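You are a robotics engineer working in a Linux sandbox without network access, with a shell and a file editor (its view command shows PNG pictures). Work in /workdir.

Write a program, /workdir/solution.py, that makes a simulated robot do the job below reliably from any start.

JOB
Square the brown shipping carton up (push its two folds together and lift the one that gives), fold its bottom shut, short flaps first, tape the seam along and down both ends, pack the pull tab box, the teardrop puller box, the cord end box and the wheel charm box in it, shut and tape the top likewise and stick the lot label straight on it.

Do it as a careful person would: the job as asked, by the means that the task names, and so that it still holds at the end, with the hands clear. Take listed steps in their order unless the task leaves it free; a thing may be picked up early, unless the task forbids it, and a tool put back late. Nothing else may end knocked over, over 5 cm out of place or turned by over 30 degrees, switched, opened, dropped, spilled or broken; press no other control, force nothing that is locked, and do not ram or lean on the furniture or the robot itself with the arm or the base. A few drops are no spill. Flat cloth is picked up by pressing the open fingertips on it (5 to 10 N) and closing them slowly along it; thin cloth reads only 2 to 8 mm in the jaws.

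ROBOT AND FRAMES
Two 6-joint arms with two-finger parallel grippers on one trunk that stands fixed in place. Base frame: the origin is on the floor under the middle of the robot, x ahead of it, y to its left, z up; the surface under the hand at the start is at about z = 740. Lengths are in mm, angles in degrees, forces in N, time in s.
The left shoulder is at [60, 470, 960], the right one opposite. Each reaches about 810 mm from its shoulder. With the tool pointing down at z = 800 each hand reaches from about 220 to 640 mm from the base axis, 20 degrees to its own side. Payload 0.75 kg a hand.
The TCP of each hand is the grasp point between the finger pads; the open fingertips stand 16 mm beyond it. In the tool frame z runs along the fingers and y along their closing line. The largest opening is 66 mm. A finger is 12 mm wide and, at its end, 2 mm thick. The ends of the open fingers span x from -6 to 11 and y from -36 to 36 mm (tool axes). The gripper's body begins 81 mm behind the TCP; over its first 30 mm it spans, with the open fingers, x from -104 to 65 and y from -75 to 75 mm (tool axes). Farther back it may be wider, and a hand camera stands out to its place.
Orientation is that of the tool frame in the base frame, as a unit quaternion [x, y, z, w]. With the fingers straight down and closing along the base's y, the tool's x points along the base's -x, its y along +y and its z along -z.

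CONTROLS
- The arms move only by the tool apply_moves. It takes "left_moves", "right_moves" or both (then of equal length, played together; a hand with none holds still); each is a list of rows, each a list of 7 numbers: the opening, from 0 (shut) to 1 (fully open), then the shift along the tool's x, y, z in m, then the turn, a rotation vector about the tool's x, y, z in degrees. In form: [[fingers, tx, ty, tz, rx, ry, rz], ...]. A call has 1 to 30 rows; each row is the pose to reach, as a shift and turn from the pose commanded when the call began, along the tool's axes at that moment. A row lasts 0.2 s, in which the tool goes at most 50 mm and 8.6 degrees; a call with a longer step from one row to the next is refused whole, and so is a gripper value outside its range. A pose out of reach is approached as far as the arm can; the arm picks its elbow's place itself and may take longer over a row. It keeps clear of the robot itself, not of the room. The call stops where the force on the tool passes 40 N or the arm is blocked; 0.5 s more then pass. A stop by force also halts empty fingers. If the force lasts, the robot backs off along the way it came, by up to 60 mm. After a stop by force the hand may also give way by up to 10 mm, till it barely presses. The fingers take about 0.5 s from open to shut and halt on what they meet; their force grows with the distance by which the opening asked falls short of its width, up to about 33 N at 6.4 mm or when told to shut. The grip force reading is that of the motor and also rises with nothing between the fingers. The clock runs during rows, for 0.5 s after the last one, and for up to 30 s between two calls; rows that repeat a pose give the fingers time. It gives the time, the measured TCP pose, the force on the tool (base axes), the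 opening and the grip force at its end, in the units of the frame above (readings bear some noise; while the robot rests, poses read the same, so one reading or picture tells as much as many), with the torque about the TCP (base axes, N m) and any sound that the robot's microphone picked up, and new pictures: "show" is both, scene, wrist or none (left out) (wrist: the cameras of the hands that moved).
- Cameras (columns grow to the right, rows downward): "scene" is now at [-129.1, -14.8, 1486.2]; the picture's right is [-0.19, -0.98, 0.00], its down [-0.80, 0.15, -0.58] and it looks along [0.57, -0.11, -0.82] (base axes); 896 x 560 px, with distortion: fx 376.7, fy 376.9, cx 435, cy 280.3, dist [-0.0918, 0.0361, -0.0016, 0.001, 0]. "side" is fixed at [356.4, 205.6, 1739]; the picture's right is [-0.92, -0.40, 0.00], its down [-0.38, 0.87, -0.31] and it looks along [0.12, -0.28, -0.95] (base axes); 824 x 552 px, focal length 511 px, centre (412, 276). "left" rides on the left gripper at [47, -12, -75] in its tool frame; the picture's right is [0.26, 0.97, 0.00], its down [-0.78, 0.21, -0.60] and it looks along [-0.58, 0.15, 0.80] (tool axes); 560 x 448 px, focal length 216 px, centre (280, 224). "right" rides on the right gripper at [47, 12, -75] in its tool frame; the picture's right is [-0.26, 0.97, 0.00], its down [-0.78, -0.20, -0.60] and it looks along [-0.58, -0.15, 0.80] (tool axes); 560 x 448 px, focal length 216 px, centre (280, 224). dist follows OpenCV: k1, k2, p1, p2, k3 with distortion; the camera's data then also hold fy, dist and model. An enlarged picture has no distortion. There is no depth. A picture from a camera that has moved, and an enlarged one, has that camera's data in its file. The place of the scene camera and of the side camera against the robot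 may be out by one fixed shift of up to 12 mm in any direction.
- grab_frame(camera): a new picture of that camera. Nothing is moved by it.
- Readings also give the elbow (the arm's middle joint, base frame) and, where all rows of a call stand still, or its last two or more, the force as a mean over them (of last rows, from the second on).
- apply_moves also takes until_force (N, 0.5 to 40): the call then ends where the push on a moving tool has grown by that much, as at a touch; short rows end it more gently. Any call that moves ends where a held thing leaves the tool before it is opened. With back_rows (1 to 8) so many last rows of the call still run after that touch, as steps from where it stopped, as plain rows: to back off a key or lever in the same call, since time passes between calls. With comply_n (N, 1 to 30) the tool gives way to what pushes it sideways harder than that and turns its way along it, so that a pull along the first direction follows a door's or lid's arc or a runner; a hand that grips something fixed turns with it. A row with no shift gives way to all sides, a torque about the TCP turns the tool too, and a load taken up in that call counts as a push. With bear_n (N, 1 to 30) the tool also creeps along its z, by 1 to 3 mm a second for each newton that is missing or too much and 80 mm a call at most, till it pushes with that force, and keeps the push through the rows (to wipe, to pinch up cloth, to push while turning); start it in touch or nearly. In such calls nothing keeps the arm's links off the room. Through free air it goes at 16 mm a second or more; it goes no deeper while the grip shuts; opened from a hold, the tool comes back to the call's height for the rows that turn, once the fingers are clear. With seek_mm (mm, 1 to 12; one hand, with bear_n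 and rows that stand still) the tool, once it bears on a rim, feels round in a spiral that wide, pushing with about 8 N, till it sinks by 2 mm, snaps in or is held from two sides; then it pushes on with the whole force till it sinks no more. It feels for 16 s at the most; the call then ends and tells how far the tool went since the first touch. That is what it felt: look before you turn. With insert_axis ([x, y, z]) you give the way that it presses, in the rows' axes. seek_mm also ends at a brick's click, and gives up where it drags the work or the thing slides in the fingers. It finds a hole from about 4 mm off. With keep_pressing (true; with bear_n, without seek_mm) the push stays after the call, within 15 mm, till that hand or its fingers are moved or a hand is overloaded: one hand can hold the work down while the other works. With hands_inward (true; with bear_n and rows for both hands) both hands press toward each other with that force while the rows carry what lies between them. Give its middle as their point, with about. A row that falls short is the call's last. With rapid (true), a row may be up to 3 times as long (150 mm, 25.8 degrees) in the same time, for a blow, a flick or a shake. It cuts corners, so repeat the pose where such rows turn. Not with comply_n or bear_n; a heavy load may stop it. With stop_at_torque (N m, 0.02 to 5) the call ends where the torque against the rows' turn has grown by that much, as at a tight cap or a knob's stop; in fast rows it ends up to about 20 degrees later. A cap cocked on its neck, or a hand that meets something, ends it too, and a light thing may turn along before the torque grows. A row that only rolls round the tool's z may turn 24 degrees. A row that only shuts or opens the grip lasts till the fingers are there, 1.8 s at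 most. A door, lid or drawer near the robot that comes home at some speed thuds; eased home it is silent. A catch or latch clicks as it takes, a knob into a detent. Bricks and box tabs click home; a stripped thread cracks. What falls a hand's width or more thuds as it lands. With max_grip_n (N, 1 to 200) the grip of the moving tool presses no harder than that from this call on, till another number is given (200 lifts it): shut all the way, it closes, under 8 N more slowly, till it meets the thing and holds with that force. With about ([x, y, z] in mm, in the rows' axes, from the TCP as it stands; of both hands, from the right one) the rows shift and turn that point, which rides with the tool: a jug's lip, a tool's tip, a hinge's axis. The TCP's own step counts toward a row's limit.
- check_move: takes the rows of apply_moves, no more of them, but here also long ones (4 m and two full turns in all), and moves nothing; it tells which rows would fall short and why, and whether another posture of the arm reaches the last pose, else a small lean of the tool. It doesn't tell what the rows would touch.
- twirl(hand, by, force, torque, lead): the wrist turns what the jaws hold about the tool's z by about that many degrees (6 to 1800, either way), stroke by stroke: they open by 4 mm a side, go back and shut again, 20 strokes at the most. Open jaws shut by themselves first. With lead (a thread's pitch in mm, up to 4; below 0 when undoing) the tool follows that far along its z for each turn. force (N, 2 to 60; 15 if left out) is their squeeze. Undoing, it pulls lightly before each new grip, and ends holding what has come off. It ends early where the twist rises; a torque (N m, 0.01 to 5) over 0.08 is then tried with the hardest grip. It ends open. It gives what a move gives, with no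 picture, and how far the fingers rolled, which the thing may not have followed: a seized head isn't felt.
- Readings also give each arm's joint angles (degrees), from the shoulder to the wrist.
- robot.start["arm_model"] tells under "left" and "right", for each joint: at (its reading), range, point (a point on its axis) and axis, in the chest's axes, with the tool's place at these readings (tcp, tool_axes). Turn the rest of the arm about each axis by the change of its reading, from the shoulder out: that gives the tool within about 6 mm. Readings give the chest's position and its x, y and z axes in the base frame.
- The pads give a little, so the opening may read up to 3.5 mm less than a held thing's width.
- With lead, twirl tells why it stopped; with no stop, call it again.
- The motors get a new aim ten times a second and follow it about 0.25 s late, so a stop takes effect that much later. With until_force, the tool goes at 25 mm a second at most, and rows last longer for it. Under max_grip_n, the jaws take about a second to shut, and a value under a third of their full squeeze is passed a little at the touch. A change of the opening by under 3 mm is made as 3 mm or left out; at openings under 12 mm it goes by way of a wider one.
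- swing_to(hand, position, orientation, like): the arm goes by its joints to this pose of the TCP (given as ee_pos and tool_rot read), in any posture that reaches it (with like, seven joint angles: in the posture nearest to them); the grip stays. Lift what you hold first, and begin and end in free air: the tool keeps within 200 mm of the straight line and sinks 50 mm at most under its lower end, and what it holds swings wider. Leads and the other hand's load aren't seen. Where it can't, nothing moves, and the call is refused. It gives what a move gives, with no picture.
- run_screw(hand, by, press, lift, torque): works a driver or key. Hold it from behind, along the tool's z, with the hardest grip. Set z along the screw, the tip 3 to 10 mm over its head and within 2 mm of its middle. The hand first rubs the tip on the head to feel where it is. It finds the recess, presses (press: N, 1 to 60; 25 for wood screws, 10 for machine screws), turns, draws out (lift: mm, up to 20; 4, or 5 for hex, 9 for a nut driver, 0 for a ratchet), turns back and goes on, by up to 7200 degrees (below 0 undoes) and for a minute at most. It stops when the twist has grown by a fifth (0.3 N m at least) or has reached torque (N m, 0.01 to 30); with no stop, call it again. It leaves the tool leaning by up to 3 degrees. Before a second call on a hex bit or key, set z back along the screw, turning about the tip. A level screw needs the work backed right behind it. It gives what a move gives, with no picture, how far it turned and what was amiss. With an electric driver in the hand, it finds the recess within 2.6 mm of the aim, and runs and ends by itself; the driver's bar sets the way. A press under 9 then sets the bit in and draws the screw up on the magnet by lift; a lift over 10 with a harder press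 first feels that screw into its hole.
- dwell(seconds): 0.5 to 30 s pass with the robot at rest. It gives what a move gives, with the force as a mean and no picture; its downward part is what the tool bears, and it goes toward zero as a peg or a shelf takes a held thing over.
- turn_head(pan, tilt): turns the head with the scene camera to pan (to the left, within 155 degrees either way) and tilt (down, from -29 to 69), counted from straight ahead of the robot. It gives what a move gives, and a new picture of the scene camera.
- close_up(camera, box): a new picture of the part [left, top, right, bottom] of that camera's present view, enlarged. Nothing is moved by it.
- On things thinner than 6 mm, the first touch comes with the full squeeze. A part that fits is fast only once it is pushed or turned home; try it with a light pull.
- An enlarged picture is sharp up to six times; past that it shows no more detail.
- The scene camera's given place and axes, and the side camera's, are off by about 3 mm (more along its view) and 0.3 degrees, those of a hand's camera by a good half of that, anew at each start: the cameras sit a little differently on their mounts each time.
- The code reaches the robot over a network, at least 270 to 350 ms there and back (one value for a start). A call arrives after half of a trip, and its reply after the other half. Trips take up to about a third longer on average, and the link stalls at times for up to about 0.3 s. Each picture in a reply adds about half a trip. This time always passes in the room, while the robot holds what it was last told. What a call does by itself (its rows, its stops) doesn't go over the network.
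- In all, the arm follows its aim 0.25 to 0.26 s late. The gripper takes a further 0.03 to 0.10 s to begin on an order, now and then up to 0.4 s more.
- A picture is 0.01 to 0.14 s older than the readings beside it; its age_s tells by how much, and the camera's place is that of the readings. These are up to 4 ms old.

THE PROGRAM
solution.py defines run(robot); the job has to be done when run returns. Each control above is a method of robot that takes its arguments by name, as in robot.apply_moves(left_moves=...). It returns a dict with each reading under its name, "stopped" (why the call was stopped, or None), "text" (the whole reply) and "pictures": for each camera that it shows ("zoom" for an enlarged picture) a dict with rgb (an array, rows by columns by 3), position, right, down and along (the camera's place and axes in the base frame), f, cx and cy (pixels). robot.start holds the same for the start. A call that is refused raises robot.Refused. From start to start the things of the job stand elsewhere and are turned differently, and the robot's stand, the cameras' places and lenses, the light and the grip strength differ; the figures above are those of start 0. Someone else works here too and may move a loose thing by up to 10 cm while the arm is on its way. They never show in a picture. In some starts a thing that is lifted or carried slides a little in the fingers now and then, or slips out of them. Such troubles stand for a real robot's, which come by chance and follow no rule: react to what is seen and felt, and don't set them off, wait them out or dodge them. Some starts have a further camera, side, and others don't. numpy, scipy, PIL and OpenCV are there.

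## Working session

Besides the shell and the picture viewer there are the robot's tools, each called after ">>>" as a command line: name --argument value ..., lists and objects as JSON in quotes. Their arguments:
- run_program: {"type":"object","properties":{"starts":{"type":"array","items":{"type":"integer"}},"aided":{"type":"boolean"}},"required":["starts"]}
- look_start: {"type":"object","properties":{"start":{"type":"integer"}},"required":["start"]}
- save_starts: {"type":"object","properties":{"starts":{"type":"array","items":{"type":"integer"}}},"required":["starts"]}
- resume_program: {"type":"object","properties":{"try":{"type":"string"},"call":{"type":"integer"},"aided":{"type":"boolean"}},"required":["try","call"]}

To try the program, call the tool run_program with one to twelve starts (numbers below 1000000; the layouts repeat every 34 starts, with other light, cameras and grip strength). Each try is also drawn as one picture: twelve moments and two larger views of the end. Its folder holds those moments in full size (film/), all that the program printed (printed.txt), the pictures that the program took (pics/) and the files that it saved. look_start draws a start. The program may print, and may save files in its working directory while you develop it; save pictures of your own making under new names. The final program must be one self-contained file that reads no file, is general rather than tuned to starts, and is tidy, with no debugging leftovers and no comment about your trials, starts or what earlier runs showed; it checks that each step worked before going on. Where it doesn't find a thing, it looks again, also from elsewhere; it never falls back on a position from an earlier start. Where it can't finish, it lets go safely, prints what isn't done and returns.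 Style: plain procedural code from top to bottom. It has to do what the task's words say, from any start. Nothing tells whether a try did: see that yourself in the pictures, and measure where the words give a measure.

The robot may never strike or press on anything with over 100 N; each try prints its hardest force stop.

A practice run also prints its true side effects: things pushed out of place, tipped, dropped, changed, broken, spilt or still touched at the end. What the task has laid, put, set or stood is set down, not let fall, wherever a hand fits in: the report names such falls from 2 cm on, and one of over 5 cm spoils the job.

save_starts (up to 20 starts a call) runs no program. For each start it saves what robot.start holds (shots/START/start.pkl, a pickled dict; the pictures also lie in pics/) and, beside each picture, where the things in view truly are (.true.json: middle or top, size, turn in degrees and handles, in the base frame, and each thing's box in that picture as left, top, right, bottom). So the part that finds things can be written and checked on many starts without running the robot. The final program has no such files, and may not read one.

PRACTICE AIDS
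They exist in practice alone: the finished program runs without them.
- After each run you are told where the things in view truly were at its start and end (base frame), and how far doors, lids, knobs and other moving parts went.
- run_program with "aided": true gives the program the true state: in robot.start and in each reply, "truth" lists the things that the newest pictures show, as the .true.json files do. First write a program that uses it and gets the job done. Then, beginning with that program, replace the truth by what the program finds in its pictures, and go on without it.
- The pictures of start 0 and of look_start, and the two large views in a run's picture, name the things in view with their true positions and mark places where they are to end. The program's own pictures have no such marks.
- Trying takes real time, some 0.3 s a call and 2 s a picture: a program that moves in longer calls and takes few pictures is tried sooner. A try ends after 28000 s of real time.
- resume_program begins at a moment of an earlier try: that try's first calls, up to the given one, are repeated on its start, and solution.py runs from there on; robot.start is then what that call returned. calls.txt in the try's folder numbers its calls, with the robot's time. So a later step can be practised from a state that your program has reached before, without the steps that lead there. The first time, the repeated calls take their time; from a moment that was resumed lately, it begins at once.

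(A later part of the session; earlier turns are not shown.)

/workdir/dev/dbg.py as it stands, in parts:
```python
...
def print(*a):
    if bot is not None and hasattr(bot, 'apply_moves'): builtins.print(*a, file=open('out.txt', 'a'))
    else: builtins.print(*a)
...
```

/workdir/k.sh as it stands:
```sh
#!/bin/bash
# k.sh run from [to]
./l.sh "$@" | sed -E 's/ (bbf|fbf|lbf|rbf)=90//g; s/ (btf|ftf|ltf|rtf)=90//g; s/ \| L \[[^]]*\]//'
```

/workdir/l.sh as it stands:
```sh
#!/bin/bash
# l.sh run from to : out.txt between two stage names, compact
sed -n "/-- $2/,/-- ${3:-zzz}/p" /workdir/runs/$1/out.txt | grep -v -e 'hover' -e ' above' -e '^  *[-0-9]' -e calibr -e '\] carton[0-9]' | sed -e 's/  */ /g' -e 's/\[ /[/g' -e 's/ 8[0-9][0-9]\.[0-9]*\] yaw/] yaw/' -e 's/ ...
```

```bash
cd /workdir && for d in runs/099* runs/100* runs/102*; do echo -n "$(basename $d | cut -c5-) "; python3 - $d <<'E'
import sys,re
L=open(sys.argv[1]+'/out.txt').read().split('\n')
o=[];st=0
for i,l in enumerate(L):
    m=re.search(r'\] gun\d+ \[(.*?)\] share (.*)',l)
    if m:
        v=[float(x) for x in m.group(1).split()]; o.append('(%.0f,%.0f,%.0f)'%(v[0],v[2],v[4]))
    if l.startswith('taped'): o.append('T')
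    if '-- gunt' in l: o.append('|')
print(' '.join(o)[:200])
E
done
```

```text
start50 (-1,-0,-9) (-4,-0,-8) (-7,-1,-9) T (-8,-1,-8) | (-0,0,-9) (-2,0,-8) (-8,0,-8) T (-9,-0,-7)
start51 (-3,1,-3) (-3,1,-4) (-10,1,-4) T (-14,0,-3) | (-3,-1,-3) (-4,-1,-3) (-12,-1,-3) T (-16,-2,-2)
start53 (-2,-2,-10) (-2,-2,-10) (-6,-2,-8) T (-10,-2,-6) | (-1,-1,-11) (-1,-2,-11) (-6,-2,-6) T (-8,-2,-6)
start55 (-1,-2,-5) (-2,-3,-5) (-10,-3,-3) T (-15,-4,-2) | (-4,-3,-4) (-4,-4,-4) (-3,-3,-4) (-3,-1,-5) (-2,-2,-5) (-2,-2,-5) (-4,-3,-4) (-4,-4,-3)
start56 (-1,-2,-7) (-1,-2,-7) (-6,-2,-8) T (-9,-3,-6) | (-0,-2,-7) (-0,-2,-7) (-7,-2,-6) T (-13,-3,-5)
start57 (-0,-2,-10) (-0,-2,-10) (-4,-2,-8) (-8,-3,-3) (-1,-2,-9) (-1,-2,-9) (-5,-2,-8) T (-8,-2,-7) | (-0,-1,-10) (-1,-1,-10) (-6,-2,-7) T (-9,-2,-7)
start58 (-3,-2,-5) (-3,-2,-5) (-10,-2,-5) T (-15,-2,-4) | (-1,-1,-6) (-2,-1,-6) (-10,-1,-6) T (-14,-1,-4)
start59 (-2,-1,-7) (-5,-1,-5) (-11,-1,-4) T (-14,-2,-3) | (-1,-1,-7) (-2,-0,-7) (-10,-1,-5) T (-12,-2,-4)
start60 (-2,1,-4) (-3,1,-5) (-10,1,-5) T (-16,0,-4) | (-3,0,-4) (-3,0,-4) (-11,0,-5) T (-16,-0,-3)
start61 (-2,-1,-7) (-3,-1,-7) (-7,-1,-7) T (-16,-2,-5) | (2,4,-2) (3,2,-2) (-2,2,-2) T (-4,4,-4)
start62 (-0,-3,-7) (-1,-4,-7) (-5,-4,-6) T (-9,-4,-6) | (-0,-4,-7) (-1,-4,-7) (-7,-4,-5) T (-12,-4,-5)
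start63 (8,2,0) (8,2,0) (-0,-2,-9) (-1,-2,-9) (-6,-2,-9) T (-10,-3,-8) | (2,4,-3) (3,2,-2) (-4,3,-3) T (-4,1,-4)
start64 (-3,-2,-5) (-3,-2,-5) (-10,-2,-6) (-15,-3,-2) (-1,-1,-5) (-2,-1,-5) (-8,-1,-6) (-13,-2,-2) (-4,-2,-4) (-4,-2,-4) (-11,-2,-5) (-15,-3,-2)
start65 (-3,-0,-6) (-4,-0,-6) (-8,-0,-6) T (-11,-1,-4) | (-1,-1,-6) (-2,-1,-6) (-8,-2,-5) T (-10,-2,-4)
start66 
start67 (-2,-2,-6) (-2,-2,-6) (-8,-2,-6) T (-11,-2,-5) | (-5,-1,1) (-5,-1,1) (-10,-1,1) T (-14,-1,2)
start68 (-0,0,-7) (-1,0,-8) (-5,0,-8) T (-8,-0,-6) | (1,-1,-10) (-1,-1,-9) (-7,-1,-9) T (-10,-1,-8)
start69 (-1,-1,-7) (-2,-1,-7) (-9,-1,-7) T (-13,-2,-5)
start70 (-3,-2,-6) (-4,-2,-6) (-11,-2,-5) T (-15,-2,-4) | (-2,-1,-6) (-2,-1,-5) (-10,-0,-5) T (-14,-1,-4)
start71 (-1,0,-8) (-2,0,-7) (-6,0,-8) T (-8,-1,-6) | (-1,-1,-8) (-2,-1,-8) (-8,-1,-9) T (-10,-2,-8)
start72 (-4,-1,-4) (-6,-1,-4) (-13,-1,-4) T (-17,-1,-3) | (-4,0,-4) (-5,0,-4) (-12,0,-4) T (-16,-1,-6)
start73 (-2,-2,-5) (-2,-2,-5) (-10,-2,-5) T (-15,-3,-4) | (-0,-2,-5) (-0,-2,-5) (-9,-2,-5) T (-13,-2,-4)
start74 (8,4,-3) (9,3,-2) (4,3,-3) T (-0,4,-2) | (0,-3,-5) (-2,-3,-5) (-8,-3,-4) T (-10,-3,-3)
start75 (-4,-3,-8) (-4,-4,-8) (-9,-4,-7) (-12,-4,-2) (0,-2,-10) (0,-2,-9) (-4,-2,-8) T (-8,-2,-4) | (-0,-1,-11) (-1,-1,-10) (-7,-2,-10) T (-10,-2,-8)
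start76 (-1,-1,-4) (-2,-1,-4) (-10,-0,-3) T (-16,-1,-2) | (6,4,-0) (7,2,0) (-2,3,-0) T (-4,4,-5)
start77 (-2,-1,-8) (-2,-2,-7) (-11,-2,-7) T (-1,-0,-8) (-1,-1,-7) (-6,-1,-7) T (1,-1,-10) (1,-1,-9) (-4,-1,-6) T
start78 (-3,-1,-8) (-3,-2,-8) (-9,-2,-8) (-8,-2,-7) (-4,-2,-10) (-3,-3,-10) (-9,-3,-10) T (-13,-4,-8)
start79 (-1,-0,-8) (-1,-1,-7) (-7,-0,-8) T (-10,-1,-7) | (-0,-1,-7) (-1,-1,-7) (-6,-1,-7) T (-16,-2,-5)
start80 (-1,-0,-6) (-1,-0,-6) (-7,-0,-6) T (-10,-1,-6) | (0,-1,-6) (-0,-1,-6) (-8,-1,-4) T (-12,-1,-3)
start81 (1,-1,-10) (1,-2,-9) (-2,-2,-7) T (-7,-2,-5) | (1,-2,-10) (1,-2,-10) (-5,-2,-4) T (-10,-2,-3)
start82 (-5,-2,-2) (-6,-2,-2) (-10,-2,-2) T (-14,-3,-3) | (-1,-1,-7) (-1,-1,-7) (-7,-2,-8) T (-16,-3,-6)
start83 (-2,-0,-7) (-2,-1,-6) (-8,-1,-6) T (-12,-1,-5) | (-1,-0,-7) (-1,-1,-7) (-8,-1,-6)
start84 (0,-2,-8) (-1,-2,-9) (-4,-2,-8) T (-7,-3,-7) | (-1,-0,-8) (-2,-0,-8) (-7,-0,-8) T (-9,-2,-7)
start85 (0,-1,-9) (0,-1,-9) (-4,-1,-9) T (-8,-1,-9) | (1,-0,-8) (0,-0,-8) (-5,-0,-9) T (-9,-1,-7)
start86 (-1,-2,-6) (-1,-2,-7) (-8,-2,-4) T (-14,-3,-1) | (-1,-2,-6) (-2,-2,-6) (-11,-2,-2) T (-15,-3,-0)
start87 (-1,0,-6) (-2,1,-6) (-10,1,-5) T (-15,-0,-3) | (-4,-0,-6) (-5,0,-6) (-13,0,-5) T (-18,-0,-3)
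```

```bash
cd /workdir && grep -l "gun slipped\|gun was lost\|gun fell" runs/*/out.txt; for d in $(grep -l "gun slipped" runs/*/out.txt); do echo == $d; grep -B3 "gun slipped" $d | cut -c1-170 | head -12; grep -n "w0.0" $(dirname $d)/log.txt | grep -i "gun" | head -3 | cut -c1-200; done 2>/dev/null | head -90
```

```text
runs/067_start0/out.txt
runs/067_start27/out.txt
runs/067_start6/out.txt
runs/075_start0/out.txt
runs/088_start48/out.txt
runs/090_start44/out.txt
runs/099_start63/out.txt
runs/102_start77/out.txt
== runs/067_start0/out.txt
[1158] -- gunt
[1175] gun22 [ 6.8  0.1 -0.5 -0.3 20.3 -0. ] share 0.59
[1175]   gun true roller [-180.7  -31.    45.7] rot [ 0.1 13.1  0. ] seen [-159.1  -31.9   67.4]
take_gun: the tape gun slipped in the hand
== runs/067_start27/out.txt
[465] -- gunb
[479] gun09 [-0.5  0.4 -0.1  0.5 13.5 -0.3] share 0.65
[479]   gun true roller [-174.4  -31.8   40.7] rot [ 2.4 12.2 -0.5] seen [-173.5  -31.3   46.8]
take_gun: the tape gun slipped in the hand
[501] gun10 [ 4.3  0.2  0.8 -0.2 16.  -0.2] share 0.62
[501]   gun true roller [-176.1  -31.5   40.8] rot [ 2.6 11.8 -0.6] seen [-166.4  -31.4   55.6]
take_gun: the tape gun slipped in the hand
[524] gun11 [ 4.2  0.1  0.7 -0.3 17.7 -0. ] share 0.64
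[524]   gun true roller [-176.1  -33.5   38.2] rot [ 4.8 11.9 -0.2] seen [-164.6  -31.8   61. ]
take_gun: the tape gun slipped in the hand
TROUBLE the tape gun slipped in the hand ['run:1734', 'job:1715', 'attempt:346', 'take_gun:1132']
== runs/067_start6/out.txt
[565] -- gunb
[580] gun09 [ 5.   0.  -0.8  0.  22.1 -0.2] share 0.64
[580]   gun true roller [-178.2  -33.4   46.7] rot [-1.8 13.1  0.2] seen [-158.9  -31.7   72.1]
take_gun: the tape gun slipped in the hand
[608] gun10 [ 5.6  0.1 -0.5  0.1 23.6 -0.2] share 0.47
[608]   gun true roller [-177.6  -34.    43.9] rot [-0.  12.8  0. ] seen [-156.4  -31.5   76.8]
take_gun: the tape gun slipped in the hand
[634] gun11 [ 2.8 -0.1 -3.1 -0.4 22.4 -0. ] share 0.53
[634]   gun true roller [-179.9  -33.7   42.9] rot [ 0.1 13.   0.1] seen [-160.5  -32.    71. ]
take_gun: the tape gun slipped in the hand
TROUBLE the tape gun slipped in the hand ['run:1734', 'job:1715', 'attempt:346', 'take_gun:1132']
== runs/075_start0/out.txt
[574]   gun true roller [-178.9  -35.8   34.6] rot [-4.5  3.   1.5] seen [-179.   -32.2    5. ]
[581] gun10 [13.   0.3  2.2 -0.1 13.7  0.3] share 0.48
[581]   gun true roller [-175.3  -39.5   49.8] rot [-1.3  8.2  0.9] seen [-159.5  -33.    50. ]
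Trying again, as the tape gun slipped in the hand.
== runs/088_start48/out.txt
[612]   gun true roller [-181.6  -23.5   25.1] rot [ 0.   3.6 -1.2] seen [-182.1  -31.6   19.9]
   >> heard: thud
   >> stopped in row 8 (right hand): the held thing left the tool; the commanded pose is now the measured one
Trying again, as the tape gun slipped out of the hand.
187:626 tape_up:1363 take_gun:1258 grip_gun:1219 hover:871 find:857 sightings:848 rest:818 l [353 -24 1000] e[1.3 0.6 1.5] r[-0 -0 0] F[2 -3 -5] w33.3 q[58 25 66 5 62 -13] | r [403 -278 1186] e[-0.1 -
188:636 tape_up:1363 take_gun:1258 grip_gun:1219 hover:871 find:857 sightings:848 rest:819 l [240 520 1040] e[-0.5 0.7 0.4] r[-0 0 -0] F[-4 -1 -7] w33.3 q[-15 -33 120 -0 93 -15] | r [240 -520 1040] e[
189:639 tape_up:1363 take_gun:1258 grip_gun:1219 hover:875 r [240 -520 1040] e[0.8 0.2 1.4] r[0 -0 -0] F[-3 0 -4] w0.0 q[-13 -32 122 0 90 -13]
== runs/090_start44/out.txt
[1205] gapes 108.9 100.0
[1209] -- gunt
   >> stopped in row 12 (right hand): the held thing left the tool; the commanded pose is now the measured one
Trying again, as the tape gun slipped out of the hand.
365:1229 tape_up:1384 take_gun:1280 r [422 -532 812] e[3.9 -1.1 2.3] r[-0 -0 0] F[-7 1 3] w0.0 q[8 22 117 -40 52 19]
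367:1237 tape_up:1384 take_gun:1279 grip_gun:1240 draw_gun_near:1223 find:858 sightings:849 rest:819 l [357 -21 1000] e[-0.9 -0.9 1.3] r[-0 -0 0] F[2 -2 -6] w33.1 q[57 27 64 6 63 -16] | r [421 -508 10
368:1243 tape_up:1384 take_gun:1279 grip_gun:1240 draw_gun_near:1223 find:858 sightings:849 rest:820 l [240 520 1040] e[1.3 -0.8 0.7] r[-0 -0 -0] F[-4 -1 -6] w33.1 q[-13 -31 119 0 92 -13] | r [240 -52
== runs/099_start63/out.txt
[692]   gun true roller [-181.3  -35.7    5.3] rot [-2.8 -6.4  0.8] seen [-179.1  -32.2  -26.9]
[698] gun15 [ 8.4  0.3  2.4 -0.1  0.4  0.1] share 0.44
[698]   gun true roller [-180.7  -31.8    3. ] rot [-1.3 -6.1  0.2] seen [-172.5  -32.3    8.9]
Trying again, as the tape gun slipped in the hand.
== runs/102_start77/out.txt
taped     t=680 d [ -8.8   4.  861.3] yaw 1.4 tilt 0 bbf=90 btf=2 fbf=90 lbf=90 lw=88 | L [1.5 1.7 1.5] R [-0.7  5.1  4.1] roller [165.8  -8.2 957.9] a 77
   >> heard: thud
   >> stopped in row 13 (right hand): the held thing left the tool; the commanded pose is now the measured one
Trying again, as the tape gun slipped out of the hand.
--
taped     t=864 d [-10.4   4.5 861.3] yaw 1.2 tilt 0 bbf=90 btf=2 fbf=90 lbf=90 lw=88 | L [0.6 2.7 0.8] R [-2.6  5.2  3.9] roller [174.6  -8.  957.9] a 80
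   >> heard: thud
   >> stopped in row 14 (right hand): the held thing left the tool; the commanded pose is now the measured one
Trying again, as the tape gun slipped out of the hand.
--
taped     t=1046 d [ -8.1   3.9 861.3] yaw 0.8 tilt 0 bbf=90 btf=2 fbf=90 lbf=90 lw=88 | L [-0.8  1.7  0.7] R [-0.2  2.8  3.2] roller [174.2  -9.6 957.8] a 80
   >> heard: thud
194:692 tape_up:1415 put_gun_down:1312 r [447 -382 1047] e[1 3.4 5.3] r[-1 -1 1] F[0 1 -6] w0.0 q[37 -4 140 -119 65 -6]
202:730 tape_up:1413 take_gun:1298 grip_gun:1259 hover:886 r [240 -520 1040] e[-2 0.6 -1.3] r[0 0 0] F[1 -0 0] w0.0 q[-15 -33 124 0 89 -15]
251:876 tape_up:1415 put_gun_down:1312 r [450 -384 1048] e[1.8 3.7 6.7] r[-0 -1 1] F[-0 1 -6] w0.0 q[36 -5 140 -121 65 -6]
```

```bash
cd /workdir && for d in runs/102*; do echo -n "$(basename $d) "; grep "put_gun_down:1311\|put_gun_down:1312" $d/log.txt | grep -o "w[0-9.]* q.*" | tr '\n' ' '; echo; done; grep -n "" runs/102_start77/calls.txt | sed -n '/ 68[0-9]\.[0-9] s/p;/ 69[0-9]\.[0-9] s/p' | cut -c1-150; ls runs/102_start77/film runs/102_start77/pics | head -30
```

```text
102_start76 w24.4 q[42 -14 135 -139 45 -59] w21.8 q[32 -3 139 -111 61 2] w24.4 q[41 -2 141 -149 58 -44] w21.8 q[32 -3 140 -112 61 3] 
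102_start77 w21.8 q[43 -13 134 -141 43 -58] w0.0 q[37 -4 140 -119 65 -6] w22.6 q[38 -12 133 -151 40 -50] w0.0 q[36 -5 140 -121 65 -6] w22.6 q[33 -10 132 -162 38 -40] w0.0 q[32 -4 139 -113 61 4] 
102_start78 w23.2 q[40 -13 133 -146 41 -54] w21.7 q[33 -5 140 -110 61 1] w22.8 q[40 -13 133 -145 41 -54] w21.7 q[34 -4 139 -109 62 1] 
102_start79 w22.2 q[38 -13 134 -149 39 -51] w21.8 q[32 -4 139 -111 60 2] w21.8 q[39 -3 140 -153 55 -42] w21.8 q[32 -4 139 -111 60 1] 
102_start80 w21.7 q[36 -14 136 -156 39 -45] w21.7 q[32 -4 141 -112 61 3] w21.7 q[39 -3 142 -153 57 -41] w21.7 q[32 -4 142 -112 61 4] 
102_start81 w23.5 q[39 -14 135 -148 41 -52] w21.6 q[33 -4 140 -110 62 2] w23.5 q[41 -2 140 -152 57 -43] w21.6 q[33 -4 141 -110 62 2] 
102_start82 w22.0 q[40 -12 132 -145 41 -54] w21.6 q[32 -3 138 -110 60 1] w22.0 q[39 -2 138 -154 54 -42] w21.6 q[32 -3 138 -111 60 1] 
102_start83 w23.9 q[34 -8 128 -160 37 -42] w21.7 q[32 -4 140 -111 60 2] w23.2 q[33 46 72 55 68 -116] | r [306 141 910] e[-1.8 3.8 4.4] r[1 -1 1] F[-4 -16 2] w21.7 q[83 56 71 -116 64 -93] w23.2 q[33 46 72 55 68 -116] | r [306 141 910] e[-1.8 3.8 4.4] r[1 -1 1] F[-4 -16 2] w21.7 q[83 56 71 -116 64 -93] w23.2 q[33 46 72 55 68 -116] | r [306 141 910] e[-1.8 3.8 4.4] r[1 -1 1] F[-4 -16 2] w21.7 q[83 56 71 -116 64 -93] w21.7 q[83 56 71 -116 64 -93] w23.2 q[33 45 72 55 68 -116] | r [304 134 913] e[-2.8 4 4.4] r[0 -1 1] F[-1 -4 -0] w21.7 q[83 54 74 -118 65 -88] w23.2 q[33 45 72 55 68 -116] | r [304 134 913] e[-2.8 4 4.4] r[0 -1 1] F[-1 -4 -0] w21.7 q[83 54 74 -118 65 -88] w23.2 q[33 45 72 55 68 -116] | r [304 134 913] e[-2.8 4 4.4] r[0 -1 1] F[-1 -4 -0] w21.7 q[83 54 74 -118 65 -88] w21.7 q[83 54 74 -118 65 -88] w23.2 q[33 45 72 55 69 -116] | r [307 129 921] e[-1.9 3.6 4.1] r[0 -1 1] F[-2 -12 3] w21.7 q[82 52 76 -118 65 -84] w23.2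 q[33 45 72 55 69 -116] | r [307 129 921] e[-1.9 3.6 4.1] r[0 -1 1] F[-2 -12 3] w21.7 q[82 52 76 -118 65 -84] w23.2 q[33 45 72 55 69 -116] | r [307 129 921] e[-1.9 3.6 4.1] r[0 -1 1] F[-2 -12 3] w21.7 q[82 52 76 -118 65 -84] w21.7 q[82 52 76 -118 65 -84] w23.2 q[33 44 71 55 69 -116] | r [317 122 934] e[-1.8 3.3 4.2] r[0 -1 1] F[-2 -15 2] w21.7 q[81 50 76 -116 64 -80] w23.2 q[33 44 71 55 69 -116] | r [317 122 934] e[-1.8 3.3 4.2] r[0 -1 1] F[-2 -15 2] w21.7 q[81 50 76 -116 64 -80] w23.2 q[33 44 71 55 69 -116] | r [317 122 934] e[-1.8 3.3 4.2] r[0 -1 1] F[-2 -15 2] w21.7 q[81 50 76 -116 64 -80] w21.7 q[81 50 76 -116 64 -80] w23.2 q[33 43 70 54 70 -116] | r [325 117 957] e[-1.8 3 2.2] r[-0 -1 1] F[-3 -12 1] w21.7 q[81 48 76 -113 64 -80] w23.2 q[33 43 70 54 70 -116] | r [325 117 957] e[-1.8 3 2.2] r[-0 -1 1] F[-3 -12 1] w21.7 q[81 48 76 -113 64 -80] w23.2 q[33 43 70 54 70 -116] | r [325 117 957] e[-1.8 3 2.2] r[-0 -1 1] F[-3 -12 1] w21.7 q[81 48 76 -113 64 -80] w21.7 q[81 48 76 -113 64 -80] 
102_start84 w22.9 q[39 -13 134 -147 41 -52] w21.8 q[32 -2 139 -112 61 3] w22.9 q[39 -0 139 -153 57 -42] w21.8 q[32 -3 139 -112 60 3] 
102_start85 w22.0 q[41 -14 135 -144 42 -55] w21.8 q[31 -3 140 -112 60 3] w23.0 q[41 -1 139 -150 57 -44] w21.8 q[31 -3 139 -112 60 3] 
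102_start86 w24.0 q[41 -13 134 -144 43 -56] w21.8 q[33 -3 139 -111 61 2] w24.0 q[39 -2 140 -154 56 -42] w21.8 q[33 -3 139 -110 61 2] 
102_start87 w22.7 q[40 -12 133 -146 41 -53] w21.8 q[33 -4 140 -111 61 2] w23.8 q[40 -2 139 -153 56 -42] w21.8 q[33 -4 140 -110 61 1] 
404:404 680.2 s grab_frame
405:405 680.8 s grab_frame
406:406 685.2 s apply_moves
407:407 689.2 s apply_moves
408:408 690.3 s swing_to
409:409 691.5 s swing_to
410:410 693.3 s apply_moves
411:411 694.5 s swing_to
412:412 694.9 s close_up
413:413 695.5 s grab_frame
414:414 698.2 s apply_moves
415:415 699.4 s swing_to
runs/102_start77/film:
00_0s.png
01_798s.png
02_828s.png
03_936s.png
04_964s.png
05_982s.png
06_995s.png
07_1004s.png
08_1009s.png
09_1032s.png
10_1036s.png
11_1063s.png

runs/102_start77/pics:
000_left.json
000_left.png
000_right.json
000_right.png
000_scene.json
000_scene.png
000_side.json
000_side.png
006_scene.json
006_scene.png
007_zoom.json
007_zoom.png
008_zoom.json
008_zoom.png
009_zoom.json
```

```bash
cd /workdir && CUT=170 ./k.sh 102_start83 gunt | head -48; awk '$1>=1195 && $1<=1300' runs/102_start83/log.txt | cut -c1-250 | head -40
```

```text
[1182] -- gunt
[1202] gun true roller [-181.7 -34.3 -18.7] rot [0.5 -7.1 0. ] seen [-179.1 -32.2 -26.9]
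[1208] gun41 [-1. -0.5 -0.5 -0.2 -7.1 0. ] share 0.74
[1208] gun true roller [-181.6 -34.2 -18.3] rot [0.2 -7.1 -0.2] seen [-181.2 -32.8 -18. ]
[1216] gun43 [-0.6 0.1 -1.2 -0.8 -6.8 -0.3] share 0.67
[1216] gun true roller [-179.7 -32.1 -17.8] rot [0.6 -7.2 -0. ] seen [-181.1 -31.2 -17.5]
[1216] skew 0 -169.6 -1.3
gun t=1222 d [-2.4 2.1] yaw 0.2 R [0.7 0.5 -0.1] roller [-138.4 2.2 781. ] a 92
 >> heard: rip
[1226] wall-46 F 3.9 w 22.9 pry 0.0
[1228] wall-46 F 4.0 w 24.2 pry -5.0
[1230] wall-46 F 4.5 w 25.2 pry -9.7
[1232] wall-46 F 4.8 w 26.0 pry -12.4
[1233] wall-46 F 5.0 w 26.5 pry -14.4
[1234] wall-46 F 5.2 w 27.1 pry -16.4
near-46 t=1234 d [-2.4 2.1] yaw 0.2 R [2.1 -0.3 -1. ] roller [-123.7 -0.3 784.3] a 87
 >> heard: snap, rip
[1237] wall-30 F 5.0 w 27.4 pry -16.4
near-30 t=1237 d [-2.4 2.1] yaw 0.2 R [4.1 -0.9 -3.1] roller [-127. -0.5 796.7] a 87
[1240] wall-14 F 4.9 w 27.5 pry -16.4
near-14 t=1240 d [-2.4 2.1] yaw 0.2 R [4.8 -2. -4.1] roller [-125. 0.8 812.5] a 88
 >> heard: rip
[1243] wall-2 F 4.8 w 27.5 pry -16.4
near-2 t=1243 d [-2.4 2.1] yaw 0.2 R [5. -1.5 -3.9] roller [-125.5 4.7 824.3] a 87
[1248] gun44 [-8.3 -0. -1.1 -0.3 -6.5 -0.6] share 0.67
[1248] gun true roller [-189.5 -32.7 -12.7] rot [-0.6 -6.2 -0.2] seen [-189. -30.3 -16.7]
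over t=1252 d [-2.4 2.1] yaw 0.2 R [-0. -0.4 -3. ] roller [-97.6 1.5 856.7] a 90
 >> heard: rip
edge t=1255 d [-2.4 2.1] yaw 0.2 R [-0.7 -0.3 -1.1] roller [-90.9 0.1 846.1] a 90
 >> heard: rip, rip
 >> heard: rip
half t=1264 d [-2.4 2.1] yaw 0.2 R [0.8 -0.9 -1.4] roller [4.1 -3.7 846.9] a 90
 >> heard: rip
s60 t=1268 d [-2.4 2.1] yaw 0.2 R [-3.4 -2.8 -1.9] roller [58.7 -2.8 846.5] a 62
 >> heard: rip
s92 t=1270 d [-2.4 2.1] yaw 0.2 R [-3.4 -6.1 -4.9] roller [86.5 -4. 845.8] a 45
 >> heard: rip
s112 t=1273 d [-2.4 2.1] yaw 0.2 R [-2.9 -6. -5.3] roller [104.7 -6.8 846.7] a 42
s124 t=1275 d [-2.4 2.1] yaw 0.2 R [10.6 -13.2 -24.6] roller [136.4 -14.5 823.3] a 48
s136 t=1277 d [-2.4 2.1] yaw 0.2 R [9.8 -11.5 -23.6] roller [147.7 -9.6 824. ] a 48
beyond t=1282 d [-2.4 2.1] yaw 0.2 R [-0.4 0.4 1.7] roller [137.8 0.7 825.9] a 36
 >> stopped in row 5 (right hand): the force on the tool passed its limit at 40 N 
 >> stopped in row 2 (right hand): the force on the tool passed its limit at 40 N 
 >> stopped in row 2 (right hand): the force on the tool passed its limit at 40 N 
 >> stopped in row 2 (right hand): the force on the tool passed its limit at 40 N 
Trying again, as stopped in row 2 (right hand): the force on the tool passed its limit at 40 N 
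 >> stopped in row 3 (right hand): the force on the tool passed its limit at 40 N 
 >> stopped in row 3 (right hand): the force on the tool passed its limit at 40 N 
1197 tape_up:1413 take_gun:1298 grip_gun:1263 r [516 -554 774] e[0.4 0.3 -1.2] r[0 -0 -0] F[1 -1 5] w21.7 q[-9 43 81 -3 66 -13]
1202 tape_up:1413 take_gun:1299 r [385 -490 827] e[1.8 -1.4 1.8] r[-1 0 1] F[2 0 1] w21.7 q[29 28 130 -71 69 60]
1208 tape_up:1413 take_gun:1301 r [450 -420 1020] e[0.8 1.7 1.2] r[-1 0 1] F[10 8 -9] w21.7 q[32 -4 140 -111 61 2]
1216 tape_up:1414 tape_seam:1355 r [465 -238 1058] e[-0.7 1.6 -0.5] r[-0 -0 0] F[0 2 -14] w21.7 q[38 2 135 -155 54 -41]
1221 tape_up:1414 tape_seam:1359 r [453 -209 782] e[0.5 1.1 2.1] r[0 -1 0] F[-6 -4 2] w21.7 q[35 20 139 -168 77 -3]
1222 tape_up:1414 tape_seam:1360 settle:318 r [453 -209 782] e[0.2 0.8 -0.1] r[0 -0 0] F[-7 -3 2] w21.7 q[34 20 139 -168 77 -2]
1225 tape_up:1414 tape_seam:1362 l [372 -9 840] e[-1 5.1 -3 ] r[1 0 -1] F[1 1 22] w32.9 q[55 33 87 10 34 -19] | r [448 -196 786] e[-0.3 -3 -3.1] r[-0 0 -0] F[-1 -0 -15] w21.7 q[37 20 139 -165 76 -4]
1226 tape_up:1414 tape_seam:1363 tape_wall:1335 r [447 -193 790] e[-8.3 11 -2.1] r[-1 -0 4] F[2 -5 -16] w22.9 q[38 19 139 -167 75 -4]
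1228 tape_up:1414 tape_seam:1363 tape_wall:1335 r [447 -193 790] e[-7 10.4 -1 ] r[-1 -0 4] F[0 -7 -11] w24.2 q[38 19 138 -167 75 1]
1230 tape_up:1414 tape_seam:1363 tape_wall:1335 r [447 -193 790] e[-4.4 7 -0.8] r[-1 -1 3] F[-0 -9 -7] w25.2 q[38 19 138 -166 75 5]
1232 tape_up:1414 tape_seam:1363 tape_wall:1335 r [447 -193 790] e[-3.1 4.9 -1 ] r[-2 -1 3] F[-2 -7 -3] w26.0 q[39 19 138 -166 75 7]
1233 tape_up:1414 tape_seam:1363 tape_wall:1335 r [447 -193 790] e[-2 3.2 -0.9] r[-2 -1 3] F[1 -8 -9] w26.5 q[39 19 138 -165 75 9]
1234 tape_up:1414 tape_seam:1363 tape_wall:1335 r [447 -193 790] e[-1 1.9 -1 ] r[-2 -1 3] F[-1 -7 -4] w27.1 q[39 19 138 -166 75 10]
1237 tape_up:1414 tape_seam:1363 tape_wall:1335 r [447 -193 806] e[-2.4 3.5 -3.1] r[-2 -1 3] F[8 -1 -19] w27.4 q[39 16 138 -165 72 10]
1240 tape_up:1414 tape_seam:1363 tape_wall:1335 r [447 -193 822] e[-3.7 3.7 -4.1] r[-1 -0 3] F[3 -6 -15] w27.5 q[39 13 138 -164 68 9]
1243 tape_up:1414 tape_seam:1363 tape_wall:1335 r [447 -193 834] e[-3.2 4.1 -3.9] r[-1 -1 3] F[3 -4 -17] w27.5 q[39 10 138 -164 66 9]
1248 tape_up:1414 tape_seam:1365 l [372 -9 840] e[-1.1 5.1 -2.9] r[1 0 -0] F[-0 -0 22] w32.9 q[55 33 87 9 34 -19] | r [439 -173 864] e[0.4 1 0.9] r[0 -0 0] F[-7 -7 -0] w21.7 q[42 5 136 -157 60 -12]
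1252 tape_up:1414 tape_seam:1369 r [438 -171 860] e[-0.3 -0.2 -3 ] r[-0 -0 1] F[0 1 -16] w21.7 q[43 5 135 -155 59 -15]
1255 tape_up:1414 tape_seam:1371 r [436 -164 848] e[-0.1 -0.8 -1.1] r[-0 0 -0] F[-5 -4 4] w21.7 q[45 7 135 -153 61 -16]
1259 tape_up:1414 tape_seam:1374 r [402 -79 848] e[-0.6 -0.6 -1 ] r[0 1 -0] F[-3 -8 6] w21.7 q[60 13 124 -136 63 -28]
1264 tape_up:1414 tape_seam:1377 l [419 19 840] e[6.8 8.1 -0.4] r[4 -4 -2] F[0 1 28] w22.9 q[33 48 71 59 67 -113]
1268 tape_up:1414 tape_seam:1382 r [380 -23 848] e[-1.4 -4.2 -1.9] r[-0 1 -1] F[-3 -10 5] w21.8 q[75 28 99 -120 63 -72]
1270 tape_up:1414 tape_seam:1382 r [368 7 848] e[-4.4 -5.4 -4.9] r[-0 2 -1] F[-2 -14 4] w21.9 q[80 40 82 -113 62 -95]
1273 tape_up:1414 tape_seam:1382 r [360 26 848] e[-4.5 -4.9 -5.3] r[-0 2 -1] F[-2 -15 4] w21.9 q[82 44 75 -110 62 -101]
1275 tape_up:1414 tape_seam:1382 r [356 37 848] e[-16.1 5 -24.6] r[3 5 -0] F[-3 -17 0] w21.7 q[83 47 71 -108 62 -99]
1277 tape_up:1414 tape_seam:1382 r [352 48 848] e[-14.3 4.9 -23.6] r[3 5 -0] F[-2 -19 -1] w21.7 q[83 49 67 -107 61 -101]
1280 tape_up:1414 tape_seam:1385 r [352 48 826] e[3 4.5 4.4] r[1 -1 1] F[-2 -18 0] w21.7 q[84 56 60 -111 62 -112]
1282 tape_up:1414 tape_seam:1386 settle:318 r [352 48 826] e[0.5 -0.2 1.7] r[-0 -0 0] F[-3 -21 0] w21.7 q[84 56 59 -109 62 -114]
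1298 tape_up:1414 tape_seam:1388 l [425 37 839] e[-1 0.8 0.5] r[0 0 -0] F[14 -8 -6] w23.2 q[33 47 72 56 67 -116] | r [356 40 807] e[3.7 4.7 5.7] r[0 -1 1] F[-3 -16 1] w21.7 q[83 56 63 -113 62 -108]
1298 tape_up:1414 tape_seam:1388 l [425 37 839] e[-1 0.8 0.5] r[0 0 -0] F[14 -8 -6] w23.2 q[33 47 72 56 67 -116] | r [356 40 807] e[3.7 4.7 5.7] r[0 -1 1] F[-3 -16 1] w21.7 q[83 56 63 -113 62 -108]
1298 tape_up:1414 tape_seam:1388 l [425 37 839] e[-1 0.8 0.5] r[0 0 -0] F[14 -8 -6] w23.2 q[33 47 72 56 67 -116] | r [356 40 807] e[3.7 4.7 5.7] r[0 -1 1] F[-3 -16 1] w21.7 q[83 56 63 -113 62 -108]
1298 tape_up:1414 tape_seam:1388 l [425 37 839] e[-1 0.8 0.5] r[0 0 -0] F[14 -8 -6] w23.2 q[33 47 72 56 67 -116] | r [356 40 807] e[3.7 4.7 5.7] r[0 -1 1] F[-3 -16 1] w21.7 q[83 56 63 -113 62 -108]
```

View /workdir/runs/102_start83/film.png

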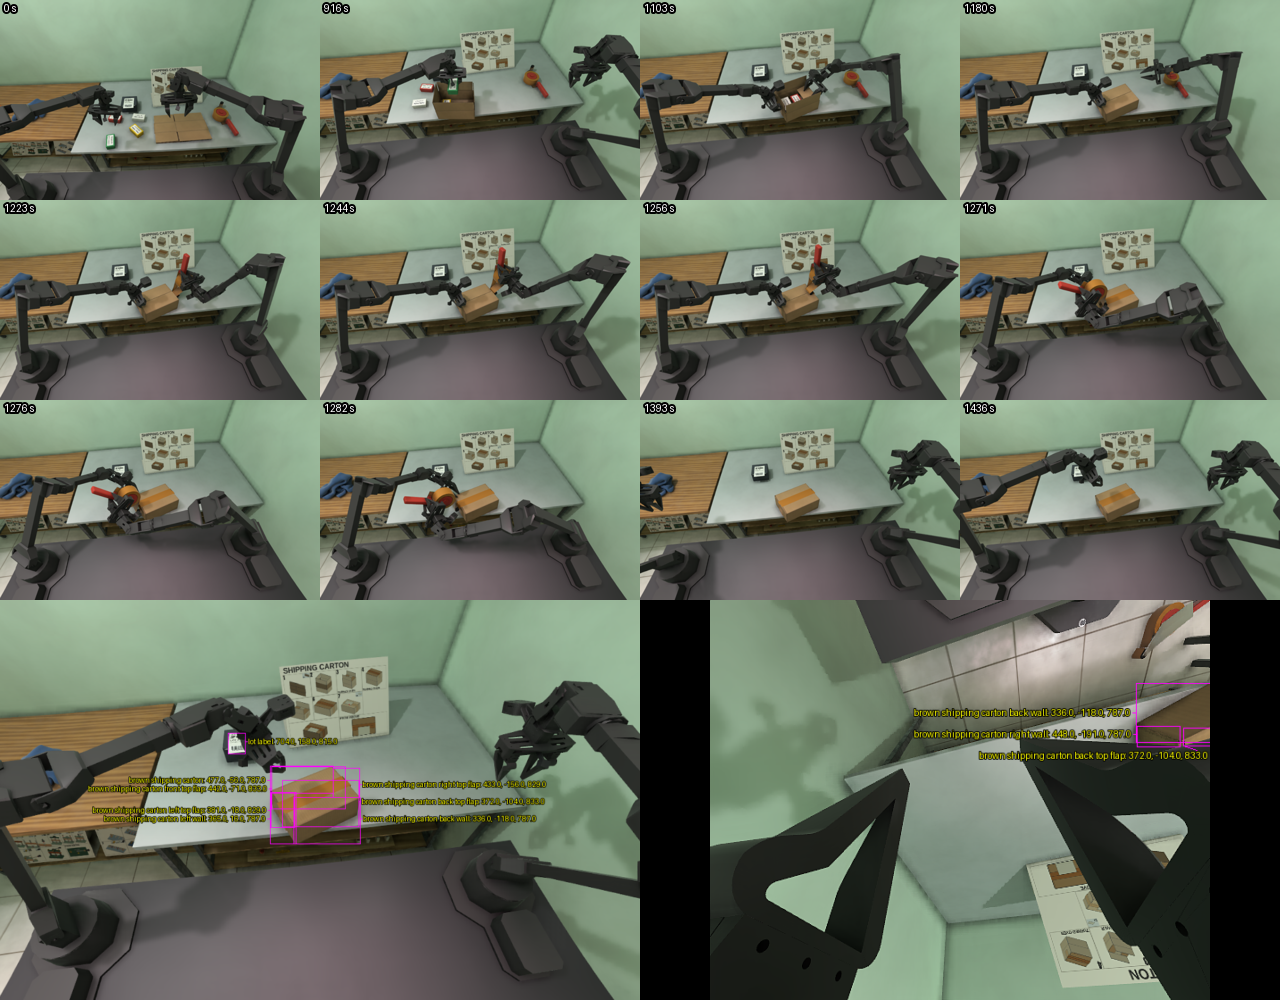

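```bash
cd /workdir && python3 - <<'E'
import re,glob,numpy as np
big=[];mx=[]
for d in sorted(glob.glob('runs/099*')+glob.glob('runs/100*')+glob.glob('runs/102*')):
    last={}
    for l in open(d+'/log.txt'):
        for m in re.finditer(r'([lr]) \[(.*?)\] e\[(.*?)\] r\[.*?\] F\[(.*?)\] w(\S+) q\[(.*?)\]',l):
            h=m.group(1);F=np.array(m.group(4).split(),float);q=m.group(6).split()
            if h in last: big.append((np.linalg.norm(F-last[h]),d[5:],l.split()[0],h,last[h],F,q[2],l.split(' [')[0][-40:]))
            mx.append((np.linalg.norm(F),d[5:],l.split()[0],h,F,q[2],l.split(' [')[0][-40:]))
            last[h]=F
for b in sorted(big,key=lambda b:-b[0])[:14]: print(round(b[0]),*b[1:])
print()
for b in sorted(mx,key=lambda b:-b[0])[:25]: print(round(b[0]),*b[1:])
E
grep -h "passed its limit" runs/102_start79/out.txt runs/099*/out.txt runs/100*/out.txt | cut -c1-120 | sort | uniq -c | sort -rn | head; grep -B2 -A1 "passed its limit" runs/102_start79/out.txt | cut -c1-150
```

```text
57 102_start79 1392 l [-17.  15.  33.] [ 10. -14.  -8.] 69 carton:1641 take_label:1559 settle:318 l
55 100_start67 1256 r [ -1. -25.   0.] [  1.  29. -12.] 51 tape_up:1415 tape_seam:1387 settle:318 r
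54 099_start51 698 r [ -3. -24.  -4.] [ 2. 30. -9.] 50 tape_up:1394 tape_seam:1366 settle:315 r
50 100_start72 693 r [ -2. -22.  -2.] [  0.  27. -10.] 57 693 tape_up:1415 tape_seam:1389 l
48 100_start73 689 r [ -1. -21.  -2.] [  1.  26. -10.] 65 689 tape_up:1415 tape_seam:1389 l
48 099_start55 695 r [ 2. 29. -9.] [ -2. -18.  -2.] 56 _up:1394 tape_seam:1369 tape_wall:1316 r
48 102_start78 1131 l [-22.   5.  -0.] [24. -5. -7.] 47  park_box:2011 put_box:1949 settle:318 l
47 102_start80 1196 r [ -2. -19.  -1.] [  1.  26. -14.] 66 1196 tape_up:1414 tape_seam:1388 l
47 099_start53 323 l [-14.  18.   2.] [ 14. -19.  -5.] 48 park_box:1984 take_box:1903 settle:315 l
47 099_start60 664 r [ -2. -21.  -2.] [  1.  25. -10.] 62 664 tape_up:1394 tape_seam:1368 l
47 099_start62 994 l [-14.  18.  -7.] [ 14. -19.  -2.] 49  pack_box:1517 put_box:1923 settle:315 l
47 102_start87 703 r [ -0. -20.  -3.] [  2.  26. -10.] 64 703 tape_up:1414 tape_seam:1388 l
47 102_start87 700 r [  1.  26. -10.] [ -0. -20.  -3.] 60 tape_up:1414 tape_seam:1386 settle:318 r
46 100_start64 728 l [  8. -11.  32.] [-11.   7.  -6.] 42 728 tape_up:1408 let_go:1679 l

40 102_start79 1384 l [-17.  15.  33.] 68 1384 label_carton:1641 take_label:1558 l
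40 102_start79 1384 l [-17.  15.  33.] 68 1384 label_carton:1641 take_label:1558 l
40 102_start79 1384 l [-17.  15.  33.] 68 1384 label_carton:1641 take_label:1558 l
40 102_start79 1384 l [-17.  15.  33.] 68 1384 label_carton:1641 take_label:1558 l
38 100_start65 632 l [ 16. -14.  31.] 55 632 tape_up:1415 tape_seam:1378 l
37 099_start58 620 l [  9. -12.  34.] 60 620 tape_up:1394 tape_seam:1368 l
37 099_start58 620 l [  9. -12.  34.] 60 620 tape_up:1394 tape_seam:1368 l
37 102_start80 651 l [ 7. -6. 36.] 76 651 tape_up:1414 tape_seam:1388 l
37 100_start68 750 l [ 11. -12.  33.] 57 750 tape_up:1415 tape_seam:1389 l
36 102_start78 974 l [ 2. -4. 36.] 69 974 tape_up:1414 tape_seam:1388 l
36 102_start78 782 l [-0. -1. 36.] 70 782 tape_up:1414 tape_seam:1388 l
36 100_start70 725 l [  8. -11.  33.] 51 725 tape_up:1415 tape_seam:1389 l
35 100_start68 413 r [-18.  -5.  30.] 143 413 square_carton:2134 feel:333 r
35 100_start75 668 l [  9. -12.  32.] 54 668 tape_up:1415 tape_seam:1389 l
35 102_start86 661 l [ 3. -3. 35.] 74 661 tape_up:1414 tape_seam:1388 l
35 102_start79 697 l [ 3. -2. 35.] 74 697 tape_up:1414 tape_seam:1388 l
35 102_start83 704 l [-3.  2. 35.] 71 704 tape_up:1414 tape_seam:1388 l
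35 099_start53 417 r [-18.  -1.  30.] 147 417 square_carton:2112 feel:330 r
35 102_start86 683 l [-6. 10. 33.] 74 683 tape_up:1414 tape_seam:1395 l
35 100_start64 673 l [  8. -11.  32.] 52 673 tape_up:1415 tape_seam:1389 l
35 099_start63 835 l [ 6. -9. 33.] 55 835 tape_up:1394 tape_seam:1368 l
35 100_start73 689 l [ 10. -12.  31.] 54 689 tape_up:1415 tape_seam:1389 l
34 100_start74 610 l [ 11. -10.  31.] 54 610 tape_up:1415 tape_seam:1378 l
34 102_start76 696 l [-1. -1. 34.] 73 696 tape_up:1414 tape_seam:1388 l
34 102_start77 653 l [ 7. -8. 32.] 75 653 tape_up:1414 tape_seam:1388 l
      4    >> stopped in row 2 (left hand): the force on the tool passed its limit at 40 N (the readings are from after the stop
      3    >> stopped in row 5 (left hand): the force on the tool passed its limit at 40 N (the readings are from after the stop
      2    >> stopped in row 3 (right hand): the force on the tool passed its limit at 40 N (the readings are from after the sto
      2    >> stopped in row 12 (left hand): the force on the tool passed its limit at 40 N (the readings are from after the sto
      1 Trying again, as stopped in row 7 (right hand): the force on the tool passed its limit at 40 N (the readings are from af
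      1 Trying again, as stopped in row 5 (left hand): the force on the tool passed its limit at 40 N (the readings are from aft
      1 Trying again, as stopped in row 4 (left hand): the force on the tool passed its limit at 47 N (the readings are from aft
      1 Trying again, as stopped in row 12 (left hand): the force on the tool passed its limit at 40 N (the readings are from af
      1 Trying again, as stopped in row 10 (right hand): the force on the tool passed its limit at 49 N (the readings are from a
      1 TROUBLE Trouble('stopped in row 9 (right hand): the force on the tool passed its limit at 42 N (the readings are from af
[1356] carton43 [381.5 -94.   20.6  -0.8] share 0.89
[1356] label [411.4 -82.7 110.6] None
   >> stopped in row 2 (left hand): the force on the tool passed its limit at 40 N (the readings are from after the stop); the commanded pose is now t
   >> stopped in row 2 (left hand): the force on the tool passed its limit at 40 N (the readings are from after the stop); the commanded pose is now t
   >> stopped in row 2 (left hand): the force on the tool passed its limit at 40 N (the readings are from after the stop); the commanded pose is now t
   >> stopped in row 2 (left hand): the force on the tool passed its limit at 40 N (the readings are from after the stop); the commanded pose is now t
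   >> stopped in row 4 (left hand): the force on the tool passed its limit at 47 N (the readings are from after the stop); the commanded pose is now t
Trying again, as stopped in row 4 (left hand): the force on the tool passed its limit at 47 N (the readings are from after the stop); the commanded po
[1410] carton44 [ 397.4 -104.8   16.2   -0.5] share 0.92
```

```bash
cd /workdir && awk '$1>=695 && $1<=745' runs/102_start83/log.txt | cut -c1-250 | sed 's/tape_up:1414 //; s/l \[.*| r/r/' | head -22; echo; for d in runs/100* runs/102*; do echo -n "$(basename $d) "; grep -E "tape_seam:138[89] l" $d/log.txt | grep -o "| r .*" | grep -o "F\[.*" | sed 's/w[0-9.]* //' | awk '!s[$0]++' | tr '\n' ' '; echo; done
```

```text
695 tape_seam:1382 r [343 38 921] e[-15.6 7.3 -24.9] r[3 5 -0] F[-1 -18 -3] w21.7 q[84 38 72 -105 57 -106]
698 tape_seam:1385 r [343 38 899] e[3.9 3.7 7.6] r[1 -2 1] F[-1 -18 -1] w21.7 q[85 43 69 -111 59 -115]
700 tape_seam:1386 settle:318 r [343 38 899] e[2 1.7 4.7] r[-0 -1 0] F[-2 -18 -2] w21.7 q[85 43 69 -110 59 -116]
701 tape_seam:1386 settle:318 r [343 38 899] e[-1.2 -0 -0.8] r[0 0 -0] F[-3 -18 -3] w21.7 q[85 43 68 -108 59 -116]
704 tape_seam:1388 r [347 29 899] e[-3 2.7 -3.4] r[-0 0 1] F[0 23 -10] w21.7 q[85 42 72 -110 59 -113]
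705 tape_seam:1389 tape_wall:1335 r [349 26 898] e[10.3 -11.7 5.1] r[-1 -1 -2] F[-3 -12 -1] w23.1 q[83 42 72 -110 60 -117]
707 tape_seam:1389 tape_wall:1335 r [349 26 898] e[8.4 -9.8 0.8] r[0 -0 -2] F[-1 -1 -6] w24.1 q[83 42 72 -109 60 -121]
709 tape_seam:1389 tape_wall:1335 r [349 26 898] e[7.1 -7.1 -1 ] r[1 0 -2] F[0 14 -8] w25.4 q[83 42 72 -109 59 -125]
711 tape_seam:1389 tape_wall:1335 r [349 26 898] e[4.6 -4.6 -3.9] r[2 1 -2] F[0 23 -9] w26.6 q[84 42 72 -109 59 -129]
712 tape_seam:1389 tape_wall:1335 r [349 26 898] e[2.8 -2.4 -7.1] r[2 1 -1] F[1 23 -11] w26.9 q[84 42 72 -109 59 -131]
714 tape_seam:1389 tape_wall:1335 r [349 26 898] e[2.3 -2.3 -6.8] r[2 1 -1] F[-1 12 -9] w27.5 q[84 42 72 -109 59 -133]
715 tape_seam:1389 tape_wall:1335 r [349 26 898] e[0.7 -1.5 -6.8] r[2 1 -1] F[-2 10 -10] w27.7 q[84 42 72 -109 59 -135]
718 tape_seam:1389 tape_wall:1335 r [349 26 879] e[2.1 -1.9 3.9] r[1 -1 -1] F[-3 7 2] w27.7 q[84 43 73 -112 60 -134]
721 tape_seam:1389 tape_wall:1335 r [349 26 857] e[-0.4 -4.1 2.1] r[0 -0 -1] F[-3 1 1] w27.8 q[84 46 73 -112 61 -132]
724 tape_seam:1391 r [349 26 857] e[1.4 -4.2 0.8] r[-1 -1 -1] F[-1 24 -11] w27.8 q[83 40 80 -115 61 -120]
725 tape_seam:1391 r [349 26 857] e[2.7 -4.4 2.1] r[-1 -2 -0] F[1 24 -10] w27.8 q[82 37 85 -117 61 -111]
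729 tape_seam:1395 r [328 46 959] e[4 -0.4 1.8] r[-1 -2 1] F[2 11 -9] w24.0 q[80 21 87 -111 57 -80]
732 tape_seam:1397 l [451 160 1009] e[1.2 1.8 0.4] r[0 -0 0] F[2 -0 -5] w23.0 q[17 29 74 57 89 -106]
737 tape_up:1415 put_gun_down:1311 r [476 -240 1131] e[0.5 0.1 -1.5] r[-1 -0 0] F[11 8 -8] w23.9 q[34 -8 128 -160 37 -42]
742 tape_up:1415 put_gun_down:1312 r [450 -420 1020] e[1 1.3 1 ] r[-2 0 1] F[8 6 -10] w21.7 q[32 -4 140 -111 60 2]

100_start64 F[3 27 -9] q[84 49 57 -103 63 -124] F[3 26 -10] q[84 49 58 -103 64 -124] F[4 27 -9] q[84 50 56 -102 63 -125] 
100_start65 F[2 24 -10] q[87 48 61 -104 65 -122] F[2 21 -13] q[85 53 65 -108 65 -112] 
100_start66 
100_start67 F[0 24 -10] q[86 44 68 -106 64 -118] F[2 29 -12] q[86 56 56 -99 68 -121] 
100_start68 F[4 24 -10] q[86 45 68 -108 64 -116] F[3 24 -13] q[84 54 65 -112 66 -109] 
100_start69 F[0 24 -10] q[86 43 69 -107 63 -117] 
100_start70 F[1 26 -10] q[86 47 62 -102 66 -122] F[3 24 -13] q[85 54 63 -106 67 -113] 
100_start71 F[2 22 -11] q[86 44 69 -108 64 -116] F[2 23 -13] q[85 51 70 -113 66 -107] 
100_start72 F[0 27 -10] q[86 50 57 -100 66 -126] F[2 25 -14] q[85 56 59 -105 67 -116] 
100_start73 F[1 26 -10] q[87 45 65 -103 64 -121] F[2 24 -12] q[85 53 64 -107 66 -113] 
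100_start74 F[1 26 -9] q[86 48 60 -100 66 -124] F[2 23 -13] q[86 53 65 -106 66 -113] 
100_start75 F[3 26 -10] q[85 47 61 -104 63 -122] F[3 24 -10] q[84 46 64 -107 63 -119] F[2 24 -13] q[84 52 68 -114 64 -107] 
102_start76 F[1 26 -9] q[86 48 60 -101 66 -124] F[2 25 -12] q[86 55 61 -101 68 -117] 
102_start77 F[1 24 -9] q[86 47 62 -105 63 -121] F[1 20 -10] q[86 42 72 -109 62 -114] F[-1 20 -10] q[86 39 78 -111 61 -111] 
102_start78 F[1 22 -9] q[86 43 68 -108 62 -116] F[1 22 -9] q[85 44 69 -110 61 -115] 
102_start79 F[1 22 -10] q[86 42 73 -111 62 -113] F[2 22 -14] q[85 52 69 -111 66 -109] 
102_start80 F[0 22 -10] q[88 40 77 -109 65 -112] F[1 26 -14] q[86 53 66 -107 68 -111] 
102_start81 F[1 24 -9] q[87 42 72 -109 63 -114] F[1 26 -14] q[86 54 64 -107 67 -112] 
102_start82 F[1 25 -10] q[86 47 59 -100 64 -125] F[2 23 -13] q[85 52 68 -113 64 -107] 
102_start83 F[0 23 -10] q[85 42 72 -110 59 -113] F[-3 -16 1] q[83 56 63 -113 62 -108] 
102_start84 F[3 21 -10] q[85 44 71 -110 62 -114] F[3 22 -13] q[84 53 67 -112 64 -108] 
102_start85 F[1 24 -10] q[86 44 70 -110 63 -114] F[3 23 -12] q[84 53 67 -112 65 -108] 
102_start86 F[1 26 -9] q[86 47 61 -102 65 -123] F[2 25 -13] q[86 53 63 -104 67 -115] 
102_start87 F[2 26 -10] q[87 46 64 -104 64 -120] F[3 25 -13] q[86 53 64 -108 65 -112] 
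```

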